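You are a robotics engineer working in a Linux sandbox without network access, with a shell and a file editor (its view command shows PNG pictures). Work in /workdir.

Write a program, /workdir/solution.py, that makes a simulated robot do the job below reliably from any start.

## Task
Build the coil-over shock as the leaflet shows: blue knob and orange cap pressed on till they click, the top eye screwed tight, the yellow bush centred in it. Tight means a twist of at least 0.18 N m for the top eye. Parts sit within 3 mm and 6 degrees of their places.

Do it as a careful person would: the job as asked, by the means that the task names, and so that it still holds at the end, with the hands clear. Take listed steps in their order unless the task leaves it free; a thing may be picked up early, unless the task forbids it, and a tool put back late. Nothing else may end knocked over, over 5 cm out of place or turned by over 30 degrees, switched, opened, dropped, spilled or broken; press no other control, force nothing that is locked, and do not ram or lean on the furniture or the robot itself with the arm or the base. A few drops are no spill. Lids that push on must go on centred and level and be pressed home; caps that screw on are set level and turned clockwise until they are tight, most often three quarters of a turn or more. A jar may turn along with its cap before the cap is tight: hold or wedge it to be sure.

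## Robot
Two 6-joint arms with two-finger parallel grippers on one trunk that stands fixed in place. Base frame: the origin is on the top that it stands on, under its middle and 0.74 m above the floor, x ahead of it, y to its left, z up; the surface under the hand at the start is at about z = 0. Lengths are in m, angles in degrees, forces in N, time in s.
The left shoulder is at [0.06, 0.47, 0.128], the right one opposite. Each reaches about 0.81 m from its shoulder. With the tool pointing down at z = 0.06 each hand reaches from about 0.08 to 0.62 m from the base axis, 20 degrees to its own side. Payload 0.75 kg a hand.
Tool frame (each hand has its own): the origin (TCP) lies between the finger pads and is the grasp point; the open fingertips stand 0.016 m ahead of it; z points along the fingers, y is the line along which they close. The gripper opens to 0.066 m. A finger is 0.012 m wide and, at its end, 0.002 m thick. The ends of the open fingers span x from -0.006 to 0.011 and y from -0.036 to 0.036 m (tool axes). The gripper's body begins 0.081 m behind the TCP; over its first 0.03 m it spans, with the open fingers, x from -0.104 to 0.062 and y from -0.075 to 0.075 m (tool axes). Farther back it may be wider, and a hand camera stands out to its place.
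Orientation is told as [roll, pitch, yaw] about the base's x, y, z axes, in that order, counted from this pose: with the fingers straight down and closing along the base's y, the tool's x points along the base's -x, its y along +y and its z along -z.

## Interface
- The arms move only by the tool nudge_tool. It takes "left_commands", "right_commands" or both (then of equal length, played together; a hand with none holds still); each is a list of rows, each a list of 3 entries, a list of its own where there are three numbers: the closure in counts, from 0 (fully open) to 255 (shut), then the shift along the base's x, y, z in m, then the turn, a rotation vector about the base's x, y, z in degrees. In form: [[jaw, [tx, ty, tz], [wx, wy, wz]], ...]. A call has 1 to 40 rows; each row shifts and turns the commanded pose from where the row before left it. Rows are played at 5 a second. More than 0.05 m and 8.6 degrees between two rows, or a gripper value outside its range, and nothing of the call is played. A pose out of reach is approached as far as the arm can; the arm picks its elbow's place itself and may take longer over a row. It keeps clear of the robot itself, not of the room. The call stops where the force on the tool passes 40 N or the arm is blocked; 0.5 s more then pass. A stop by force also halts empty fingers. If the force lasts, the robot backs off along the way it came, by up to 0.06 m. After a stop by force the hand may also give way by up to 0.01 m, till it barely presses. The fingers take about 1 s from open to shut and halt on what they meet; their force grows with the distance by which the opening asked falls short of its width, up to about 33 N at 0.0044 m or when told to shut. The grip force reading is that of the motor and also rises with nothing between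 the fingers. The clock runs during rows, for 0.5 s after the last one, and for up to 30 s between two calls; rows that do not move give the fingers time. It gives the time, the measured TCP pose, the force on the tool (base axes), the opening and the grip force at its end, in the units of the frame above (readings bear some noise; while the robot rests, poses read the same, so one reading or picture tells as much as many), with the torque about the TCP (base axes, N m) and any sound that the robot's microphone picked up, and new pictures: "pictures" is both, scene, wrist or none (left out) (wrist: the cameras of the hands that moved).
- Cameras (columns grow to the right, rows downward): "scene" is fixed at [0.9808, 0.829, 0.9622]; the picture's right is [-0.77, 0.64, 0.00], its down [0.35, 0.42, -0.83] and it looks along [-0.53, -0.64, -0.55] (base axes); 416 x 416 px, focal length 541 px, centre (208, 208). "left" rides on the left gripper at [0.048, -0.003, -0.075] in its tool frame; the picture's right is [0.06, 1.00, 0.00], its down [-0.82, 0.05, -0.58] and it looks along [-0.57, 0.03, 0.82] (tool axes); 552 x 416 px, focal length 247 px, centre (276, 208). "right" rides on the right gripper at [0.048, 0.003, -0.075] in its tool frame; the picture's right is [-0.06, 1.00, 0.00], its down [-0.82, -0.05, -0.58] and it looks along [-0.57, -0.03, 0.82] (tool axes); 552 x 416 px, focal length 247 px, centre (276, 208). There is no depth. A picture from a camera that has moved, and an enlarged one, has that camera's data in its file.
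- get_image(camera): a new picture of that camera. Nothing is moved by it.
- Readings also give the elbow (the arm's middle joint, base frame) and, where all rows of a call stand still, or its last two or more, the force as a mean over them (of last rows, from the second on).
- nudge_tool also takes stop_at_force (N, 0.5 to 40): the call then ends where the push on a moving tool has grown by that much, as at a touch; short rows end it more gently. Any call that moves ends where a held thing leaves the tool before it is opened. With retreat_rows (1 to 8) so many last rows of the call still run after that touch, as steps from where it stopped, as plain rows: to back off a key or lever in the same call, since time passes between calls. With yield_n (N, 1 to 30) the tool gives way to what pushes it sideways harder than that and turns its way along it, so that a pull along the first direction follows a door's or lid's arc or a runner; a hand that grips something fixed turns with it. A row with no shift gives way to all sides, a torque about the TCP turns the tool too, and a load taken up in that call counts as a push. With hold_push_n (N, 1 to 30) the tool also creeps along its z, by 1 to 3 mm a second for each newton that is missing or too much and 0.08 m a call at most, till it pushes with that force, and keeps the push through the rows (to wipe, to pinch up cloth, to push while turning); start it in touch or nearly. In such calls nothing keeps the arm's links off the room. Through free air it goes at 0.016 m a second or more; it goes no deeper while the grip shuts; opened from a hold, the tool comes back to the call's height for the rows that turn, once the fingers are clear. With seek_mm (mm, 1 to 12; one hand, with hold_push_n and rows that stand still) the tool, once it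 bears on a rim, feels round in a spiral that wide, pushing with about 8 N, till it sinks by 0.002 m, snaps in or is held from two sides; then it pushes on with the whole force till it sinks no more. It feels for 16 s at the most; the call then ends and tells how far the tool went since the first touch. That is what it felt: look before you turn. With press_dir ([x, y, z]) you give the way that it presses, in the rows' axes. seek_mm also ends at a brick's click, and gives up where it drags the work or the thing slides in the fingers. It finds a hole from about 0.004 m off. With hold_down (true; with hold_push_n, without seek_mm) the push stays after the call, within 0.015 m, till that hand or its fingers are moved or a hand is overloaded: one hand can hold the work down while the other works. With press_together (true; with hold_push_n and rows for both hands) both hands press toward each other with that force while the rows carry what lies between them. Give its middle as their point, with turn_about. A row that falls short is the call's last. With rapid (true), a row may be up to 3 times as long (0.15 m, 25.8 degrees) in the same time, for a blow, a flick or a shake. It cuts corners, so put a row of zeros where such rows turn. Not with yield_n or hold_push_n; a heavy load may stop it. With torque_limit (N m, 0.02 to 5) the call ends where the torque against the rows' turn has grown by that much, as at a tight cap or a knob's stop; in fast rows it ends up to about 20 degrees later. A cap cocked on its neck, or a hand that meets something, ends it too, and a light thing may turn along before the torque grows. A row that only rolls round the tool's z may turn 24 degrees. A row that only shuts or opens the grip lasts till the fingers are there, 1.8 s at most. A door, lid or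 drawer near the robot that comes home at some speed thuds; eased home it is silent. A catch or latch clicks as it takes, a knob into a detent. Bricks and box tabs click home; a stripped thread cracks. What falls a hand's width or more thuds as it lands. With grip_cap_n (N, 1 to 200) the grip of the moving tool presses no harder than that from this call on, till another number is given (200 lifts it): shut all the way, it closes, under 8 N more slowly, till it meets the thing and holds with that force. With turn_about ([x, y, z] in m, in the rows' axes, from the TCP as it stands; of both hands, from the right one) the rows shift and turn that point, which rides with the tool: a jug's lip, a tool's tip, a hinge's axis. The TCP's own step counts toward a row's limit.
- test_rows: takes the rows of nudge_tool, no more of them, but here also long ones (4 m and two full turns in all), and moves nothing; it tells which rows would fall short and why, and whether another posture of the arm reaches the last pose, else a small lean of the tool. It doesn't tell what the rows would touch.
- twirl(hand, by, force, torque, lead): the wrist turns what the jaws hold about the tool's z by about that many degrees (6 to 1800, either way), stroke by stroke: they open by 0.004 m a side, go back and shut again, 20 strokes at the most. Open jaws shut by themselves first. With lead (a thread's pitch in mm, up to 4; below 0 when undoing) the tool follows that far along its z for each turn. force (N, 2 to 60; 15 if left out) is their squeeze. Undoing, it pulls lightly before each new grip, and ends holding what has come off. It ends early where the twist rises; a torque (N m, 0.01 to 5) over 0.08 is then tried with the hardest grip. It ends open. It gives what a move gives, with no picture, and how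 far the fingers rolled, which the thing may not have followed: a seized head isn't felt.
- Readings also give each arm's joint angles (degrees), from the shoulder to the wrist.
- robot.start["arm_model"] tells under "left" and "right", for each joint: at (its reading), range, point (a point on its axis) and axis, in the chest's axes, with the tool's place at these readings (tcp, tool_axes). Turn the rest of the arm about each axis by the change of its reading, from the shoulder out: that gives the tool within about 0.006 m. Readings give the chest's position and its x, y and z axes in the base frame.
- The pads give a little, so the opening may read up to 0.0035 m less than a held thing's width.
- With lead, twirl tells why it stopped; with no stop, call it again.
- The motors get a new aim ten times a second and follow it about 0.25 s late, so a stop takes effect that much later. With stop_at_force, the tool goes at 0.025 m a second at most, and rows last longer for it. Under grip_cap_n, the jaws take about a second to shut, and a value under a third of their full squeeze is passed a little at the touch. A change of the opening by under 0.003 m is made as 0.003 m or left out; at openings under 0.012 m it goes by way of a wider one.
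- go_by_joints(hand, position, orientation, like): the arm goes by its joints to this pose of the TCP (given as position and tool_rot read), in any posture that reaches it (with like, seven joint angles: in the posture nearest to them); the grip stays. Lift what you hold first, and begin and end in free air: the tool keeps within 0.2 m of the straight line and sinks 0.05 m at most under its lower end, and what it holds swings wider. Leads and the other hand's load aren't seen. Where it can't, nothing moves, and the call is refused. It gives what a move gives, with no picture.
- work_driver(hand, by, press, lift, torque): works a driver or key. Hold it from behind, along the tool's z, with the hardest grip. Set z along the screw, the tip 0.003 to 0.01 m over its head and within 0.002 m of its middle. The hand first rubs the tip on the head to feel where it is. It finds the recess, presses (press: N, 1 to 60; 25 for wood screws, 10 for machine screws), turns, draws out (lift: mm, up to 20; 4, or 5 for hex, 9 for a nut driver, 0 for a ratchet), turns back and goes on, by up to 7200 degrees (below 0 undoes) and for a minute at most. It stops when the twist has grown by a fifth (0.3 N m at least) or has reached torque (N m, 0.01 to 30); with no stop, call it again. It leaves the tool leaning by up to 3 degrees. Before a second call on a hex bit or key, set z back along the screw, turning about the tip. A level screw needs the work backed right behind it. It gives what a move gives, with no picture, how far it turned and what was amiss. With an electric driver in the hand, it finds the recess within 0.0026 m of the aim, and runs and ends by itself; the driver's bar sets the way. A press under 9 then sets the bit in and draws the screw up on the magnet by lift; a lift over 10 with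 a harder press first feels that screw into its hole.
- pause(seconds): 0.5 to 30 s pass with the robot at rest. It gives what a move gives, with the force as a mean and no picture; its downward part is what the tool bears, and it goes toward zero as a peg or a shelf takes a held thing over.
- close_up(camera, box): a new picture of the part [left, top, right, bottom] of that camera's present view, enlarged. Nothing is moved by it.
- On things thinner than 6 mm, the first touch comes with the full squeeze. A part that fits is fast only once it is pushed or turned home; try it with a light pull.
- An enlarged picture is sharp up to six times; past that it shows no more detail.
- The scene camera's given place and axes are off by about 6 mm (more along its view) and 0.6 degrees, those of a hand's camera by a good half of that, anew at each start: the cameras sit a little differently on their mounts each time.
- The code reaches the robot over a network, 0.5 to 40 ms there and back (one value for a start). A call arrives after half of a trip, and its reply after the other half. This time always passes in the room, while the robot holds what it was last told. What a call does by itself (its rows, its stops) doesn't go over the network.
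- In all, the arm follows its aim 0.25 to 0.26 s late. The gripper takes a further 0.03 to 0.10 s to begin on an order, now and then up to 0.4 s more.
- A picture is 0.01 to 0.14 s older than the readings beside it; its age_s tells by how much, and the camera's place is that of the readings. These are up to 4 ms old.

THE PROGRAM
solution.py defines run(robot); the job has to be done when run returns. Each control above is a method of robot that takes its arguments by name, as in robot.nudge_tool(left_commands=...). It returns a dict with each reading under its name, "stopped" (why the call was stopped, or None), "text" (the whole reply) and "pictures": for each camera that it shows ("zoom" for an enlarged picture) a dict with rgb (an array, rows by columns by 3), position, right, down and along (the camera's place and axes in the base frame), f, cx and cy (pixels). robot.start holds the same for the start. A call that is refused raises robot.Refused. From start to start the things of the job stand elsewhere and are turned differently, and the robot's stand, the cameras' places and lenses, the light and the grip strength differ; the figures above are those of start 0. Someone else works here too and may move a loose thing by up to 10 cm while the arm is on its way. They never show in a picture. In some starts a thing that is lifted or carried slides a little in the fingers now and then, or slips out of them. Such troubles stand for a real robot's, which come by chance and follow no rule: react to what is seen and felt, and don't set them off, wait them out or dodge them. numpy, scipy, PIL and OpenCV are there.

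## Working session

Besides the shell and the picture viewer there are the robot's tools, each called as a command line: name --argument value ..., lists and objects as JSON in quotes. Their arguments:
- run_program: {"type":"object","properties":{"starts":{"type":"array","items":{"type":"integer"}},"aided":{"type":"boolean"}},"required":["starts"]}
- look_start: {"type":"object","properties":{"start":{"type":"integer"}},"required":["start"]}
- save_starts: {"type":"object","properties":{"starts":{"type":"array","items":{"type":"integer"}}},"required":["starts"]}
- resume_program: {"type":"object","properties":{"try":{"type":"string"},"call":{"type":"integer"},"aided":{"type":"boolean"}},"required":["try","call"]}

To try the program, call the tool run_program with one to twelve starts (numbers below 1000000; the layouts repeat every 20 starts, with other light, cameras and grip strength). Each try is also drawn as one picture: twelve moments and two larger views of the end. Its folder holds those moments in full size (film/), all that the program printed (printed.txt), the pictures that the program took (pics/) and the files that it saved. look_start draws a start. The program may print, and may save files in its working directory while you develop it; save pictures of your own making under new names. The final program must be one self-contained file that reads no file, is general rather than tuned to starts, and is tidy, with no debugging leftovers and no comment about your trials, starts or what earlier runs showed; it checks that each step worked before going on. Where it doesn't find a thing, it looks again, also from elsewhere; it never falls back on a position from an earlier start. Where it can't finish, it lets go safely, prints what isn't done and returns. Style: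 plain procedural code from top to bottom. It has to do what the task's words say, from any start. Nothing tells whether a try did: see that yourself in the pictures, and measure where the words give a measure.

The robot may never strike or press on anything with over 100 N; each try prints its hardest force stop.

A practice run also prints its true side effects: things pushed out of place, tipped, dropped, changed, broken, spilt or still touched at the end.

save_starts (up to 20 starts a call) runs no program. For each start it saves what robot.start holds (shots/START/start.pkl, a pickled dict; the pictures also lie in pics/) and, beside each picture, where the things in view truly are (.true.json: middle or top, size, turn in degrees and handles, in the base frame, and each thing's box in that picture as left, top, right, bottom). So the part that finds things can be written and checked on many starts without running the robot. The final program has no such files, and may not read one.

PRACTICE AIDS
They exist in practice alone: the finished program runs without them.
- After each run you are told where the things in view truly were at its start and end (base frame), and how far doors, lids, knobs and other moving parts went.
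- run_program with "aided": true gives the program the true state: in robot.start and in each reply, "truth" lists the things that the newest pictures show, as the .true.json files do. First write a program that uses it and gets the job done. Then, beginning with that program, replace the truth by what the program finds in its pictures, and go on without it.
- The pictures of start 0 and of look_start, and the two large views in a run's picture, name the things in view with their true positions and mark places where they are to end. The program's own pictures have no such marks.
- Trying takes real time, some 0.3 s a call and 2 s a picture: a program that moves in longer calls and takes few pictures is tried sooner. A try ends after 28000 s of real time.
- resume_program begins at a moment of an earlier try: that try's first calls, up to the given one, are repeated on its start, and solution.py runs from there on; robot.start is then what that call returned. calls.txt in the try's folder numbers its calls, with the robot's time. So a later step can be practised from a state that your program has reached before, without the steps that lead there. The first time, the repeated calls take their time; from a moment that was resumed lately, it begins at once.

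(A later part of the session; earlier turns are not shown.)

```bash
cd /workdir && cat src/p4*.py src/p5*.py
```

```text
# ---------------------------------------------------------------------------------------------
# Moving the soft arms, and looking
# ---------------------------------------------------------------------------------------------

OPEN = 66 * MM


def call(w, control, **arguments):
    """Use one of the robot's controls and keep its readings."""
    reply = getattr(w['robot'], control)(**arguments)
    take_readings(w, reply)
    note_reply(w, control, arguments, reply)
    return reply


def take_readings(w, reply):
    w['clicks'] += any(line.startswith('heard') and ('snap' in line or 'click' in line)
                       for line in reply.get('text', '').split('\n'))
    for hand in HANDS:
        if hand + '_joint angles' in reply:
            R = Rotation.from_euler('xyz', reply[hand + '_tool_rot'], degrees=True).as_matrix()
            T = pose(R @ TOOL_AT_ZERO, reply[hand + '_position'])
            q = np.delete(reply[hand + '_joint angles'], 2) * JOINT_SIGN[hand] * DEG
            w[hand]['q'] = converge(hand, T, q, lambda j: chain(hand, j)[0], 0.06 * DEG)
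            w[hand]['width'] = reply[hand + '_width']
            w[hand]['force'] = np.array(reply[hand + '_ft_force'])
            w[hand]['torque'] = np.array(reply[hand + '_ft_torque'])


def tool(w, hand):
    return tool_pose(hand, w[hand]['q'], w['x'])


def joints_for(w, hand, T, near):
    return converge(hand, T, near, lambda q: tool_pose(hand, q, w['x']))


def sag(q):
    """How far the joints hang below their command."""
    weights = np.array([[0, 0, 0], [3.3, 2.7, 0.4], [0, 1.15, 0.6], [0, 0, 0], [0, 0, 1.95],
                        [0, 0, 0]])
    return weights @ levers(q) * DEG


def friction(q):
    """How far the joints trail their command."""
    return np.array([0.12, 0.42, 0.5, 0.1, 0.25, 0.1]) * DEG + [0, 0.47 * abs(sag(q)[1]), 0, 0, 0, 0]


def between(hand, start, end, step=0.03):
    """Joint waypoints after start, up to end, close enough to each other to be rows."""
    count = 1
    while True:
        path = np.linspace(start, end, count + 1)
        poses = [chain(hand, q)[0] for q in path]
        steps = np.array([gap(a, b) for a, b in zip(poses[1:], poses)])
        worst = max(norm(steps[:, :3]).max() / step, norm(steps[:, 3:]).max() / (7 * DEG))
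        if worst <= 1:
            return list(path[1:])
        count = int(count * worst) + 1


def play(w, hand, commands, **options):
    """Send joint commands as rows. False if the robot stopped short of them."""
    arm = w[hand]
    rows = []
    for command in commands:
        for q in between(hand, arm['command'], command, 0.048):
            step = gap(chain(hand, q)[0], chain(hand, arm['command'])[0])
            rows.append([arm['jaw'], step[:3].tolist(), (step[3:] / DEG).tolist()])
            arm['command'] = q
    for first in range(0, len(rows), 40):
        reply = call(w, 'nudge_tool', **{hand + '_commands': rows[first:first + 40]}, **options)
        if reply['stopped'] or 'out of reach' in reply['text']:
            arm['command'] = arm['q'] - sag(arm['q']) - arm['bias']
            return False
    return True


def swing(w, hand, q):
    """Go to a posture by the joints, through free air. False if that was refused or stopped."""
    arm = w[hand]
    command = q - sag(q)
    T = chain(hand, command)[0]
    angles = Rotation.from_matrix(T[:3, :3] @ TOOL_AT_ZERO).as_euler('xyz', degrees=True)
    try:
        reply = call(w, 'go_by_joints', hand=hand, position=T[:3, 3].tolist(),
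                     orientation=angles.tolist(),
                     like=np.insert(command * JOINT_SIGN[hand] / DEG, 2, 0).tolist())
    except w['robot'].Refused as refusal:
        note('REFUSED', refusal)
        return False
    arm['command'], arm['bias'] = command, np.zeros(6)
    return not reply['stopped']


def follow(w, hand, path, push=np.zeros(6), **options):
    """Lead the joints along a path, ahead of their sag and friction, building up a push."""
    arm = w[hand]
    commands, way = [], np.zeros(6)
    for i, (before, q) in enumerate(zip([arm['q']] + path, path)):
        way = np.clip(way + (q - before) / (0.15 * DEG), -1, 1)
        bend = jacobian(hand, q).T @ push / STIFFNESS * (i + 1) / len(path)
        commands.append(q - sag(q) - arm['bias'] + friction(q) * way + bend)
    return play(w, hand, commands + commands[-1:], **options)


def line_to(w, hand, T, step):
    """Joint waypoints that take the tool straight to T."""
    start = tool(w, hand)
    change = gap(T, start)
    count = int(max(norm(change[:3]) / step, norm(change[3:]) / (4 * DEG))) + 1
    path = [w[hand]['q']]
    for i in range(count):
        path.append(joints_for(w, hand, nudged(start, change * (i + 1) / count), path[-1]))
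    return path[1:]


def slide(w, hand, T, step=0.012, push=np.zeros(6)):
    return follow(w, hand, line_to(w, hand, T, step), push)


def settle(w, hand, T, tolerance=MM, tries=6):
    """Bring the tool to T through free air, correcting till it is there."""
    arm = w[hand]
    for _ in range(tries):
        miss = gap(T, tool(w, hand))
        if norm(miss[:3] * [1, 1, 0.7]) < tolerance and norm(miss[3:]) < 1.2 * DEG:
            break
        path = line_to(w, hand, T, 0.012)
        follow(w, hand, path)
        short = (arm['q'] - path[-1]) * [0.3, 0.5, 0.5, 0, 0.3, 0]
        arm['bias'] = np.clip(arm['bias'] + short, -0.8 * DEG, 0.8 * DEG)
    note('settle', _, gap(T, tool(w, hand)) * [1e3, 1e3, 1e3, 57, 57, 57], arm['bias'] / DEG)
    return gap(T, tool(w, hand))


def set_jaws(w, hand, width):
    """Open or shut the fingers, the arm standing still; gives the opening reached."""
    w[hand]['jaw'] = int(np.clip(255 * (1 - width / OPEN), 0, 255))
    play(w, hand, 5 * [w[hand]['command']])
    return w[hand]['width']


def look(w, camera, at=None, radius=0.05):
    """A new picture, enlarged about a point if one is given, with what is known to block it."""
    picture = None
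    if at is not None:
        whole = w['views'][camera]
        if camera in HANDS:
            given = chain(camera, w[camera]['q'])[0] @ inv(chain(camera, whole['q'])[0])
            whole = dict(whole, given=given @ whole['given'], q=w[camera]['q'])
        uv, depth = project(dict(whole, T=camera_pose(whole, w['x'])), np.asarray(at))
        size = np.array(whole['rgb'].shape[1::-1])
        half = size / 2 * np.clip(2 * radius * whole['f'] / max(depth, 0.02) / size[1], 0.17, 1)
        middle = np.clip(uv, half, size - half)
        box = np.r_[middle - half, middle + half].round().tolist()
        picture = call(w, 'close_up', camera=camera, box=box)['pictures']['zoom']
    else:
        picture = call(w, 'get_image', camera=camera)['pictures'][camera]
    return make_view(w, camera, picture, whole=at is None)


def make_view(w, camera, picture, whole=True):
    left, _, right = np.linalg.svd(np.c_[picture['right'], picture['down'], picture['along']])
    view = dict(camera=camera, given=pose(left @ right, picture['position']), f=picture['f'],
                centre=np.array([picture['cx'], picture['cy']]) - 0.5, layers={}, screens=[],
                rgb=picture['rgb'].astype(np.float32), white=w['white'][camera])
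    if camera in HANDS:
        view['q'], view['width'] = w[camera]['q'], w[camera]['width']
    refresh(w, view)
    if whole:
        w['views'][camera] = view
        view['white'] = w['white'][camera] = table_colour(view)
    return view


def refresh(w, view, screens=()):
    """Bring a view's camera pose up to date, and note what blocks its sight."""
    view['T'], view['screens'] = camera_pose(view, w['x']), list(screens)
    if view['camera'] in HANDS:
        T = tool_pose(view['camera'], view['q'], w['x'])
        finger = pose(place=[0, view['width'] / 2, 0])
        view['screens'] += [(FINGER_SOLIDS, T @ finger), (FINGER_SOLIDS, T @ MIRROR @ finger)]
    return view
# ---------------------------------------------------------------------------------------------
# Keeping clear: routes and grasps
# ---------------------------------------------------------------------------------------------

def skin(solids, step):
    """Points along the edges of convex solids."""
    lines = [line for solid in solids for line in solid['lines']]
    return np.vstack([np.linspace(a, b, int(norm(b - a) / step) + 2) for a, b in lines])


FINGER_SKIN = skin(FINGER_SOLIDS, 12 * MM)
PALM_SKIN = np.r_[
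    grid([-24, 0, 24], np.linspace(-75, 75, 15), [-68, -111]),
    grid([45, 62], np.linspace(-30, 30, 6), [-81, -105, -130]),
    grid([-45, -65], np.linspace(-25, 25, 6), [-84, -110, -135]),
    grid([-85, -104], np.linspace(-25, 25, 6), [-93, -115, -135])] * MM
POLE = np.array([-0.12, 0, 1.0])


def facing(azimuth, tilt):
    """The tool's orientation with its fingers tilted from straight down towards an azimuth."""
    return rz(azimuth) @ ry(np.pi - tilt)


def surroundings(w, but=()):
    """What stands about: upright cylinders (x, y, radius, top), the jig, the leaflet's distance."""
    jig = jig_pose(w['x'])
    flask = apply(jig, RESERVOIR)
    posts = [[*jig[:2, 3], r, top] for r, top in ((0.03, 0.052), (0.021, 0.083),
                                                  (0.0165, 0.166), (0.013, BODY_TOP),
                                                  (0.006, ROD_TIP))]
    posts += [[*flask[:2], 0.018, 0.123], [*flask[:2], 0.004, STEM_TOP], [0, 0, 0.052, 0.06],
              [*(flask + jig[:3, 3])[:2] / 2, 0.025, 0.078]]
    posts += [[*SHOULDER[hand][:2], r, top] for hand in HANDS for r, top in ((0.11, 0.025),
                                                                             (0.085, 0.18))]
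    posts += [[*peg, 0.075, BOARD_TOP] for peg in w['pegs'].values()]
    posts += [[*peg, PARTS[name]['peg'], 0.027] for name, peg in w['pegs'].items()
              if name not in but]
    for name, T in {**w['loose'], **w['mounted']}.items():
        if name not in but:
            ends = apply(T, np.outer([0, 0.5, 1], UP) * PARTS[name]['height'])
            radius = PARTS[name]['radius']
            posts += [[*end[:2], radius, ends[:, 2].max() + radius * np.sin(lean(T))]
                      for end in (ends if lean(T) > 10 * DEG else ends[:1])]
    return dict(posts=np.array(posts), jig=inv(jig), leaflet=w['leaflet'])


def room_for(around, points, floor=True):
    """How far each point is from its surroundings."""
    posts, local = around['posts'], apply(around['jig'], points)
    x, y, z = points.T[:, :, None]
    gaps = [np.maximum(np.hypot(x - posts[:, 0], y - posts[:, 1]) - posts[:, 2],
                       z - posts[:, 3]).min(1),
            (abs(local - [0.048, 0, 0]) - [0.095, 0.055, 0.014]).max(1),
            np.maximum(0.86 * (around['leaflet'] + 0.6 * local[:, 2] - local[:, 1]),
                       local[:, 2] - 0.275),
            norm(np.cross(points, unit(POLE))) - 0.03]
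    return np.min(gaps + floor * [points[:, 2]], 0)


def clearance(w, around, hand, q, width, load=None, floor=True):
    """How far the arm, and the points of a load given in its tool frame, are from all else."""
    T = tool_pose(hand, q, w['x'])
    finger = FINGER_SKIN + [0, width / 2, 0]
    points = np.r_[finger, finger * [1, -1, 1], PALM_SKIN, np.zeros((0, 3)) if load is None else load]
    _, _, elbow, wrist, _, _ = chain(hand, q)[1]
    links = np.r_[np.linspace(elbow, wrist, 8), np.linspace(wrist, apply(T, -0.12 * UP), 4)]
    return min(room_for(around, apply(T, points), floor).min(), room_for(around, links).min() - 0.04)


def load_points(name, grip):
    """The outline of a held part, in the tool frame."""
    part = PARTS[name]
    rim = np.array([rz(a)[:, 0] for a in np.arange(16) * np.pi / 8]) * part['radius']
    levels = np.linspace(0, part['height'], 2 + int(part['height'] / 0.03))
    return apply(grip, np.vstack([rim + level * UP for level in levels]))


def route(w, hand, goal, margin=0.022):
    """Postures that lead to a goal clear of everything, or None."""
    arm, around = w[hand], surroundings(w)
    load = load_points(arm['held'], grip_pose(arm, w['x'])) if arm['held'] else None
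    ends = np.array([arm['q'], goal])
    poses = [tool_pose(hand, q, w['x']) for q in ends]
    tight = [clearance(w, around, hand, q, arm['width'], load) - 3 * MM for q in ends]

    def is_clear(q):
        need = min(margin, *(tight + 0.015 * norm(ends - q)))
        return clearance(w, around, hand, q, arm['width'], load) > need

    def raised(T, height):
        return posture(hand, shifted(T, UP * max(0, height - T[2, 3])), w['x'])

    plans = [[]] + [[raised(T, height) for T in poses] for height in (0.12, 0.2, 0.3, 0.36)]
    for i in range(400):
        mix = RNG.random()
        via = [mix, 1 - mix] @ ends + RNG.normal(size=6) * [0.4, 0.4, 0.3, 0.2, 0.4, 0.3]
        lifted = [raised(T, T[2, 3] + RNG.uniform(0, 0.15)) for T in poses]
        plans.append([lifted[0], np.clip(via, JOINT_LOW, JOINT_HIGH), lifted[1]])
    for plan in plans:
        stops = [arm['q']] + [q for q in plan if q is not None] + [goal]
        if all(map(is_clear, stops)):
            legs = list(zip(stops, stops[1:]))
            if all(is_clear(q) for a, b in legs for q in between(hand, a, b, 0.02)):
                return [q for a, b in legs if abs(b - a).max() > DEG or b is goal
                        for q in np.linspace(a, b, int(abs(b - a).max() / (50 * DEG)) + 2)[1:]]
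    return None


def travel(w, hand, T):
    """Take the tool to a pose in free air. False if there is no way or it was stopped."""
    goal = posture(hand, T, w['x'])
    path = None if goal is None else route(w, hand, goal)
    note('travel', hand, T[:3, 3], 'NO WAY' if path is None else (len(path), goal / DEG))
    return path is not None and all(swing(w, hand, q) for q in path)


def park(w, hand):
    T = pose(facing(0, 0), SHOULDER[hand] * [1, 1, 0] + [0.24, 0, 0.32])
    return norm(tool(w, hand)[:3, 3] - T[:3, 3]) < 0.03 or travel(w, hand, T)


def grasp_pose(foot, azimuth, tilt, low):
    """The tool's pose with the fingertips beside an upright part, so high above its foot."""
    R = facing(azimuth, tilt)
    contact = R @ [(5 + 5 * np.clip(tilt / (30 * DEG), -1, 1)) * MM, 0, 15 * MM]
    return pose(R, foot + [-contact[0], -contact[1], low - (FINGERTIP @ R[2]).min()])


def backed(T, distance, up=0.0):
    """A tool pose drawn back along the fingers, and raised."""
    return shifted(T, up * UP - distance * T[:3, 2])


def room_along(w, around, hand, poses, width):
    """The tool's clearance at each pose of a series, as far as the arm can follow them; and how
    awkward its posture gets."""
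    q = posture(hand, poses[0], w['x'])
    rooms, strain = [], 0
    for T in poses if q is not None else []:
        before, q = q, joints_for(w, hand, T, q)
        miss = gap(T, tool_pose(hand, q, w['x']))
        if (norm(miss[:3]) > MM or norm(miss[3:]) > 1.5 * DEG or abs(q - before).max() > 30 * DEG
                or (q < JOINT_LOW).any() or (q > JOINT_HIGH).any()):
            break
        rooms.append(clearance(w, around, hand, q, width, floor=False))
        strain = max(strain, abs(q[3]) + abs(q[5]) / 2 + 4 * max(0, 0.95 - q[2]))
    return np.r_[rooms, np.full(len(poses) - len(rooms), -1.0)], strain


def opening_for(name):
    return min(OPEN, PARTS[name]['width'] + 0.022)


def grasp_of(name, T, azimuth, tilt, low):
    """The tool's pose that takes a part which stands at T; the bush is taken by its rear end."""
    return grasp_pose(T[:3, 3] - (name == 'bush') * 12.5 * MM * rz(azimuth)[:, 0], azimuth, tilt, low)


def plan_grasp(w, hand, name, T, tilt):
    """The easiest way to take a part that stands at T, or to set it down there, or None."""
    around = surroundings(w, [name])
    low = max(PARTS[name]['low'], MM - T[2, 3])
    azimuths = heading(T[:3, 3] - SHOULDER[hand]) + np.arange(-165, 166, 11) * DEG
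    if name in ('eye', 'bush'):
        azimuths = heading(T[:3, 0]) + np.array([90, 270] + [0, 180] * (name == 'eye')) * DEG
    plans = []
    for azimuth in azimuths:
        grasp = grasp_of(name, T, azimuth, tilt, low)
        poses = [backed(grasp, 0.04, 0.005), backed(grasp, 0.02), grasp, backed(grasp, 0, 0.03)]
        rooms, strain = room_along(w, around, hand, poses, opening_for(name))
        if rooms.min() > 3 * MM:
            ease = min(rooms.min() / 0.012, 1) - 0.15 * strain + RNG.normal() * 0.02
            plans.append(dict(hand=hand, azimuth=azimuth, tilt=tilt, low=low, ease=ease))
    return max(plans, key=lambda plan: plan['ease'], default=None)


def plan_staging(w, name):
    """A grasp for a part that its arm can't take well where it stands, a free place on the table
    where it can, and how to set it down there. None if there is no such way."""
    part, start = PARTS[name], w['loose'][name]
    taker = w[part['arm']]
    spots = grid(np.arange(0, 0.335, 0.03), np.arange(-0.39, 0.4, 0.03), [0])
    room = room_for(surroundings(w, [name]), spots - 0.05 * UP, False) - part['radius']
    for hand in sorted(HANDS, key=lambda hand: norm(start[:3, 3] - SHOULDER[hand])):
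        awkward = sum(abs(norm(spots - SHOULDER[h]) - 0.38) for h in (hand, taker))
        order = np.argsort(awkward - 2 * np.minimum(room, 0.06))
        for tilt in np.array([25, 10, 40, -5, -25]) * DEG:
            take = plan_grasp(w, hand, name, start, tilt)
            for spot in spots[order[room[order] > 0.02]][:25] if take and take['ease'] > 0.3 else []:
                T = pose(start[:3, :3], spot)
                again = plan_grasp(w, taker, name, T, part['tilt'])
                put = again and again['ease'] > 0.6 and plan_grasp(w, hand, name, T, tilt)
                if put and put['ease'] > 0.5:
                    return take, spot, put
    return None


def seat_of(w, name, level=None):
    """The pose of a part's foot at a level of its way home, which runs down this pose's z axis."""
    start = pose(place=apply(jig_pose(w['x']), RESERVOIR * (name == 'knob')))
    if name == 'bush':
        start = pose(w['mounted']['eye'][:3, :3] @ rz(w['side']) @ SIDEWAYS,
                     place_of(w, 'eye') + EYE_MIDDLE)
    return start @ pose(place=UP * (PARTS[name]['level'] if level is None else level))


def place_of(w, name, level=None):
    return seat_of(w, name, level)[:3, 3]


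def tool_on(seat, hold, azimuth):
    """The tool's pose that puts a foot, which has the pose hold in the tool frame, on a seat."""
    return seat @ pose(rz(azimuth + np.pi / 2 - heading(hold[1, :3]))) @ inv(hold)


def plan_descent(w, hand, name, hold, top, end, width):
    """The cost and azimuth of the best way to lower a part from the top level towards the end,
    and the level to which the hand gets; or None."""
    around = surroundings(w, [name] + ['eye'] * (name == 'bush'))
    levels = end + (top - end) * np.linspace(1, 0, 2 + int((top - end) / 0.012)) ** 1.5
    radial = heading(apply(inv(seat_of(w, name)), SHOULDER[hand])) + np.pi
    plans = []
    for azimuth in radial + np.arange(-180, 180, 10) * DEG:
        poses = [tool_on(seat_of(w, name, level), hold, azimuth) for level in levels]
        rooms, strain = room_along(w, around, hand, poses, width)
        count = np.argmin(np.r_[rooms, 0] > 4 * MM)
        if count:
            cost = (levels[count - 1] - end) / 0.02 + 0.3 * strain
            cost -= 50 * min(rooms[:count].min(), 0.008)
            plans.append((cost, azimuth, levels[count - 1]))
    return min(plans, default=None)
```

```bash
cd /workdir && cat src/p6*.py src/p7*.py
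```

```text
# ---------------------------------------------------------------------------------------------
# Finding the jig and the parts
# ---------------------------------------------------------------------------------------------

def jig_by_colours(view):
    """The jig's place and yaw, roughly: a dark plate with brass bolts, blue jaws, a gold flask."""
    around = np.r_[grid(np.linspace(-55, 151, 8), [-67, 67], [0]),
                   grid([-60, 156], np.linspace(-50, 50, 4), [0])]
    cues = [('dark', grid(np.linspace(-25, 120, 6), [-44, 44], [10]), 1),
            ('dark', grid([-37, 133], [-20, 0, 20], [10]), 0.5),
            ('dark', grid([0], [0], np.linspace(100, 150, 4)), 0.5),
            ('gold', grid([85], [-10, 0, 10], np.linspace(65, 110, 4)), 1),
            ('gold', grid([-36, 132], [-44, 44], [13]), 1),
            ('blue', grid([-12, 12], [-18, 18], [22, 37]), 1), ('pale', around, 1)]
    places = grid(np.arange(0.08, 0.3, 0.003), np.arange(-0.18, 0.18, 0.003), [0])
    found = []
    for yaw in (90 * DEG, -90 * DEG):
        score = 0
        for colour, points, weight in cues:
            uv = project(view, places[:, None] + MM * points @ rz(yaw).T)[0]
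            score = score + weight * sample(layer(view, colour), uv).mean(1)
        found.append((score.max(), [*places[score.argmax(), :2], yaw]))
    return max(found)[1]


def screens(w, jig=True, but=()):
    """The shapes and poses of what is on the jig, and of the jig itself or else the held part."""
    found = [(SHAPE[name], T) for name, T in w['mounted'].items() if name not in but]
    if jig:
        return found + [(JIG, jig_pose(w['x']))]
    return found + [(SHAPE[w[hand]['held']], held_pose(w, hand)) for hand in HANDS if w[hand]['held']]


def convincing(found):
    return bool(found) and found['score'] > 0.42 and found['surprise'] < 30 and found['count'] > 20


def sight_jig(w, view, tries=2, hiding=()):
    """Correct the model by the jig as this view shows it. False if it doesn't show it well."""
    found = sight(w, refresh(w, view, hiding), JIG, jig_pose, spread(0.25, 0.08), tries)
    good = bool(found) and found['score'] > 0.55 and found['surprise'] < 40 and found['count'] > 50
    show(w, view, 'jig', JIG, found, good)
    if good:
        learn(w, view, found)
    return good


def sight_fingers(w, view):
    """Correct the camera's mount by where it shows the fingers."""
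    view['screens'] = []
    found = sight(w, view, finger_outline(view['width']),
                  lambda x: tool_pose(view['camera'], view['q'], x), spread(0.3, 0.3))
    show(w, view, 'fingers', finger_outline(view['width']), found, found and found['score'] > 0.6)
    if found and found['score'] > 0.6 and found['surprise'] < 25:
        learn(w, view, found)


def calibrate(w, views):
    """Fit the model to the first views, the clearest first. Gives the views that agreed."""
    def clarity(view):
        found = sight(w, refresh(w, view), JIG, jig_pose, spread(0.25, 0.08), 4)
        return found['rank'] + 0.05 * np.log(found['count']) if found else 0

    views = sorted(views, key=clarity, reverse=True)
    agreed = []
    for tries in (4, 1):
        w['doubt'] = np.diag(ERRORS ** 2)
        for view in views:
            if view['camera'] in HANDS:
                sight_fingers(w, view)
        agreed = [view for view in views if sight_jig(w, view, tries)]
    return agreed


def survey(w):
    """Look over the table with every camera, and fit the model to what they show."""
    for hand in HANDS:
        swing(w, hand, w[hand]['q'])
        park(w, hand)
    scene = look(w, 'scene')
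    w['x'][SLOT['jig']] = jig_by_colours(scene)
    views = [scene, look(w, 'scene', apply(jig_pose(w['x']), [0.04, 0, 0.12]), 0.2)]
    sight_jig(w, views[1], 4)
    w['near'], w['far'] = HANDS if np.sin(w['x'][SLOT['jig']][2]) < 0 else HANDS[::-1]
    for hand in HANDS:
        towards = heading(jig_pose(w['x'])[:3, 3] - SHOULDER[hand])
        inward = np.sign(towards)
        for aside, out, height, tilt, roll in SURVEY_POSES:
            turn = towards + inward * aside * DEG
            place = SHOULDER[hand] * [1, 1, 0] + rz(turn) @ [out, 0, height]
            T = pose(facing(turn, tilt * DEG) @ rz(inward * roll * DEG), place)
            if travel(w, hand, T):
                views.append(look(w, hand))
        park(w, hand)
    return views


SURVEY_POSES = [(-30, 0.22, 0.3, -12, 20), (-20, 0.36, 0.31, 5, -25), (0, 0.3, 0.31, 35, 0),
                (8, 0.33, 0.31, 5, 30), (0, 0.2, 0.3, -15, 0)]


def rough_map(view, shape, places):
    """How well a round shape matches the view at each place of a grid; 0 where it is hidden."""
    scores = np.zeros(places.shape[:2])
    top = UP * shape[0]['profile'][:, 1].max()
    seen = unhidden(view, (places + top).reshape(-1, 3)).reshape(scores.shape)
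    colour = shape[0]['colour']
    tinted = seen
    if colour:
        near = cv2.dilate(layer(view, colour), np.ones((21, 21)))
        tinted = seen & (sample(near, project(view, places + top)[0]) > 0.4)
    for i, j in grid(range(0, len(places), 20), range(0, places.shape[1], 20), [0])[:, :2]:
        tile = np.s_[int(i):int(i) + 20, int(j):int(j) + 20]
        feet = places[tile][tinted[tile]]
        if len(feet):
            T = pose(place=feet[norm(feet - feet.mean(0)).argmin()])
            edges = visible_edges(dict(view, screens=[]), shape, T)
            if len(edges['points']) > 10:
                uv = project(view, feet[:, None] + edges['points'])[0]
                normals = picture_edges(view, edges, T)[1]
                scores[tile][tinted[tile]] = support(view, edges, normals, uv, 'coarse')
    return np.where(seen, scores - 0.2, 0)


def sight_standing(w, view, name, T, doubt, yaws=None):
    """Fit a part that stands upright near T, turned by one of the yaws."""
    shape = sunk(SHAPE[name]) if T[2, 3] < MM else SHAPE[name]
    slack = spread([doubt, doubt, 0.4], [0.4, 0.4, 18 if name in STAND_IN else 0.01])
    starts = [T] if yaws is None else [pose(rz(yaw), T[:3, 3]) for yaw in yaws]
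    return best_of(sight(w, view, shape, lambda x: start, slack, 1) for start in starts)


def search(w, name, views, levels):
    """The pose of a loose part that the views agree on best, and their score for it."""
    proxy, yaws = STAND_IN.get(name, (SHAPE[name], None))
    around = dict(surroundings(dict(w, pegs={}), [name]), leaflet=1)
    peaks = []
    for level in levels:
        xs, ys = np.arange(-0.12, 0.44, 0.004), np.arange(-0.5, 0.5, 0.004)
        places = grid(xs, ys, [level]).reshape(len(xs), len(ys), 3)
        scores = sum(rough_map(view, proxy, places) for view in views)
        for i, j in zip(*best_peaks(scores, 12)):
            if room_for(around, places[i, j:j + 1] * [1, 1, 0], False) > 4 * MM:
                peaks.append((scores[i, j], places[i, j]))
    best = (None, 0)
    peaks.sort(key=lambda peak: -peak[0])
    for rough, foot in peaks[:3]:
        if rough < 0.6 * peaks[0][0]:
            break
        middle = foot[None] + UP * PARTS[name]['height'] / 2
        good = [view for view in views if unhidden(view, middle)[0]]
        good.sort(key=lambda view: norm(view['T'][:3, 3] - foot) / view['f'])
        fits = [sight_standing(w, view, name, pose(place=foot), 4, yaws) for view in good[:3]]
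        fits = sorted(filter(None, fits), key=lambda found: -found['rank'])[:2]
        score = np.mean([found['rank'] for found in fits]) if fits else 0
        note('  candidate', name, foot, rough, score, [round(f['score'], 2) for f in fits])
        if score > best[1]:
            T = fits[0]['T']
            best = (pose(rz(heading(T[:3, 0])), [*T[:2, 3], foot[2]]), score)
    return best


def find_parts(w, views):
    """Find all the loose parts, the most striking first, and how far off the leaflet must be."""
    views = [refresh(w, view, screens(w)) for view in views]
    for name in ('spring', 'cap', 'packer', 'ring', 'helper', 'knob', 'bush', 'cone', 'coupler',
                 'eye', 'perch', 'seat'):
        T, score = search(w, name, views, [PEG_TOP if PARTS[name]['peg'] else 0])
        note('found', name, score, T is not None and T[:3, 3] * 1e3)
        if score > 0.9:
            w['loose'][name] = T
            if PARTS[name]['peg']:
                w['pegs'][name] = T[:2, 3]
    feet = apply(inv(jig_pose(w['x'])), [T[:3, 3] for T in w['loose'].values()])
    w['leaflet'] = max(0.15, feet[:, 1].max() + 0.06)


def look_closely(w, hand, name):
    """Bring a loose part's pose up to date with the hand's camera. False if it isn't there."""
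    T = w['loose'][name]
    view = refresh(w, look(w, hand), screens(w))
    yaws = heading(T[:3, 0]) + STAND_IN[name][1] if name in ('helper', 'spring') else None
    found = sight_standing(w, view, name, T, 4, yaws)
    show(w, view, name, SHAPE[name], found, convincing(found))
    if convincing(found):
        seen = learn(w, view, found)
        w['loose'][name] = pose(rz(heading(seen[:3, 0])), [*seen[:2, 3], T[2, 3]])
    return convincing(found)


def find_again(w, name):
    """Look for a part from above where it last was, and then all over the table."""
    last = w['loose'][name][:3, 3]
    hand = min(HANDS, key=lambda hand: norm(last - SHOULDER[hand]))
    views = []
    set_jaws(w, hand, OPEN)
    azimuth = heading(last - SHOULDER[hand])
    out = np.clip(norm((last - SHOULDER[hand])[:2]) - 0.03, 0.22, 0.42)
    for aside, tilt in ((-12, -15), (12, -5)):
        turn = azimuth + aside * DEG
        place = SHOULDER[hand] * [1, 1, 0] + rz(turn) @ [out, 0, 0.2]
        if any(travel(w, hand, pose(facing(turn, tilt * DEG), place + lift * UP)) for lift in (0, 0.1)):
            views.append(look(w, hand))
    views.append(look(w, 'scene', last, 0.2))
    views = [refresh(w, view, screens(w)) for view in views]
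    T, score = search(w, name, views, [0] + [BOARD_TOP, PEG_TOP] * bool(PARTS[name]['peg']))
    note('found again', name, score, T is not None and T[:3, 3] * 1e3)
    if score > 0.9:
        w['loose'][name] = T
    return score > 0.9
# ---------------------------------------------------------------------------------------------
# Taking parts, and setting them down
# ---------------------------------------------------------------------------------------------

def held_pose(w, hand, x=None):
    x = w['x'] if x is None else x
    return tool_pose(hand, w[hand]['q'], x) @ grip_pose(w[hand], x)


def loosen_grip(w, mm, degrees):
    """Allow for the held part's having moved in the fingers."""
    name = w['left']['held'] or w['right']['held']
    w['doubt'][SLOT['grip'], SLOT['grip']] += spread(mm, np.array([1, 1, name in STAND_IN]) * degrees)


def sight_held(w, hand, view):
    """Correct the grip by the held part as this view shows it. False if it doesn't show it."""
    name = w[hand]['held']
    refresh(w, view, screens(w))
    found = sight(w, view, SHAPE[name], lambda x: held_pose(w, hand, x), spread(0.2, 0.2), 3)
    if view['camera'] == hand and not (convincing(found) and found['surprise'] < 12):
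        loosen_grip(w, 4, 7)
        found = sight(w, view, SHAPE[name], lambda x: held_pose(w, hand, x), spread(0.2, 0.2), 6)
    show(w, view, 'held ' + name, SHAPE[name], found, convincing(found))
    if convincing(found):
        learn(w, view, found)
    return convincing(found)


def still_held(w, hand):
    return w[hand]['width'] > 0.45 * PARTS[w[hand]['held']]['width']


def let_go(w, hand):
    """Open the fingers and draw the hand back; gives where the part was left."""
    name, T = w[hand]['held'], held_pose(w, hand)
    set_jaws(w, hand, min(OPEN, w[hand]['width'] + 0.015))
    w[hand]['held'] = None
    slide(w, hand, backed(tool(w, hand), 0.04, 0.005), 0.008)
    return T


def pick(w, name, plan):
    """Look at a loose part from close by, take it and lift it. False if that failed."""
    hand, part = plan['hand'], PARTS[name]
    arm = w[hand]

    def azimuth():
        turn = wrap(heading(w['loose'][name][:3, 0]) - plan['azimuth'], np.pi / 2)
        return plan['azimuth'] + turn * (name in ('eye', 'bush'))

    def grasp():
        return grasp_of(name, w['loose'][name], azimuth(), plan['tilt'], plan['low'])

    set_jaws(w, hand, opening_for(name))
    if not travel(w, hand, backed(grasp(), 0.04, 0.005)):
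        return False
    for distance in (0.02, 0.004):
        if not look_closely(w, hand, name):
            return False
        settle(w, hand, backed(grasp(), distance), 2 * MM if distance > 0.01 else 1.2 * MM)
    settle(w, hand, grasp(), tries=3)
    width = set_jaws(w, hand, 0)
    note('gripped', name, width, gap(tool(w, hand), grasp()) * [1e3, 1e3, 1e3, 57, 57, 57])
    if not 0.45 * part['width'] < width < part['width'] + 3 * MM:
        set_jaws(w, hand, opening_for(name))
        slide(w, hand, backed(grasp(), 0.04, 0.005))
        return False
    if name == 'bush':
        w['loose'][name][:3, :3] = rz(azimuth() - np.pi / 2)
    arm['held'], arm['grip'] = name, inv(tool(w, hand)) @ w['loose'].pop(name)
    arm['grip'][1, 3] = 0
    w['x'][SLOT['grip']] = w['doubt'][SLOT['grip']] = w['doubt'][:, SLOT['grip']] = 0
    loosen_grip(w, 1.5, 2.5)
    slide(w, hand, backed(tool(w, hand), 0, 0.032), 0.006)
    return sight_held(w, hand, look(w, hand))


def hold_of(w, hand):
    """The pose of the held part's foot in the tool frame."""
    return grip_pose(w[hand], w['x']) @ LEADING_END[w[hand]['held']]


def set_down(w, hand, spot, azimuth):
    """Stand the held part on the table."""
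    name = w[hand]['held']

    def above(height):
        return tool_on(pose(place=spot + height * UP), grip_pose(w[hand], w['x']), azimuth)

    if not travel(w, hand, above(0.03)):
        return False
    loosen_grip(w, 1, 2)
    sight_held(w, hand, look(w, hand))
    settle(w, hand, above(0.008), 2 * MM)
    slide(w, hand, above(-0.002), 0.003)
    T = let_go(w, hand)
    w['loose'][name] = pose(rz(heading(T[:3, 0])), T[:3, 3] * [1, 1, 0])
    return look_closely(w, hand, name)


def fetch(w, name):
    """Get a part into the hand that mounts it, at the tilt that this needs."""
    part = PARTS[name]
    hand = w[part['arm']]
    plan = plan_grasp(w, hand, name, w['loose'][name], part['tilt'])
    if not plan or plan['ease'] < 0.15:
        staging = plan_staging(w, name)
        note('staging', name, staging)
        if not staging:
            return False
        take, spot, put = staging
        if not (pick(w, name, take) and set_down(w, take['hand'], spot, put['azimuth'])):
            return False
        if take['hand'] != hand:
            park(w, take['hand'])
        plan = plan_grasp(w, hand, name, w['loose'][name], part['tilt'])
    note('plan', name, plan)
    return bool(plan) and pick(w, name, plan)
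```

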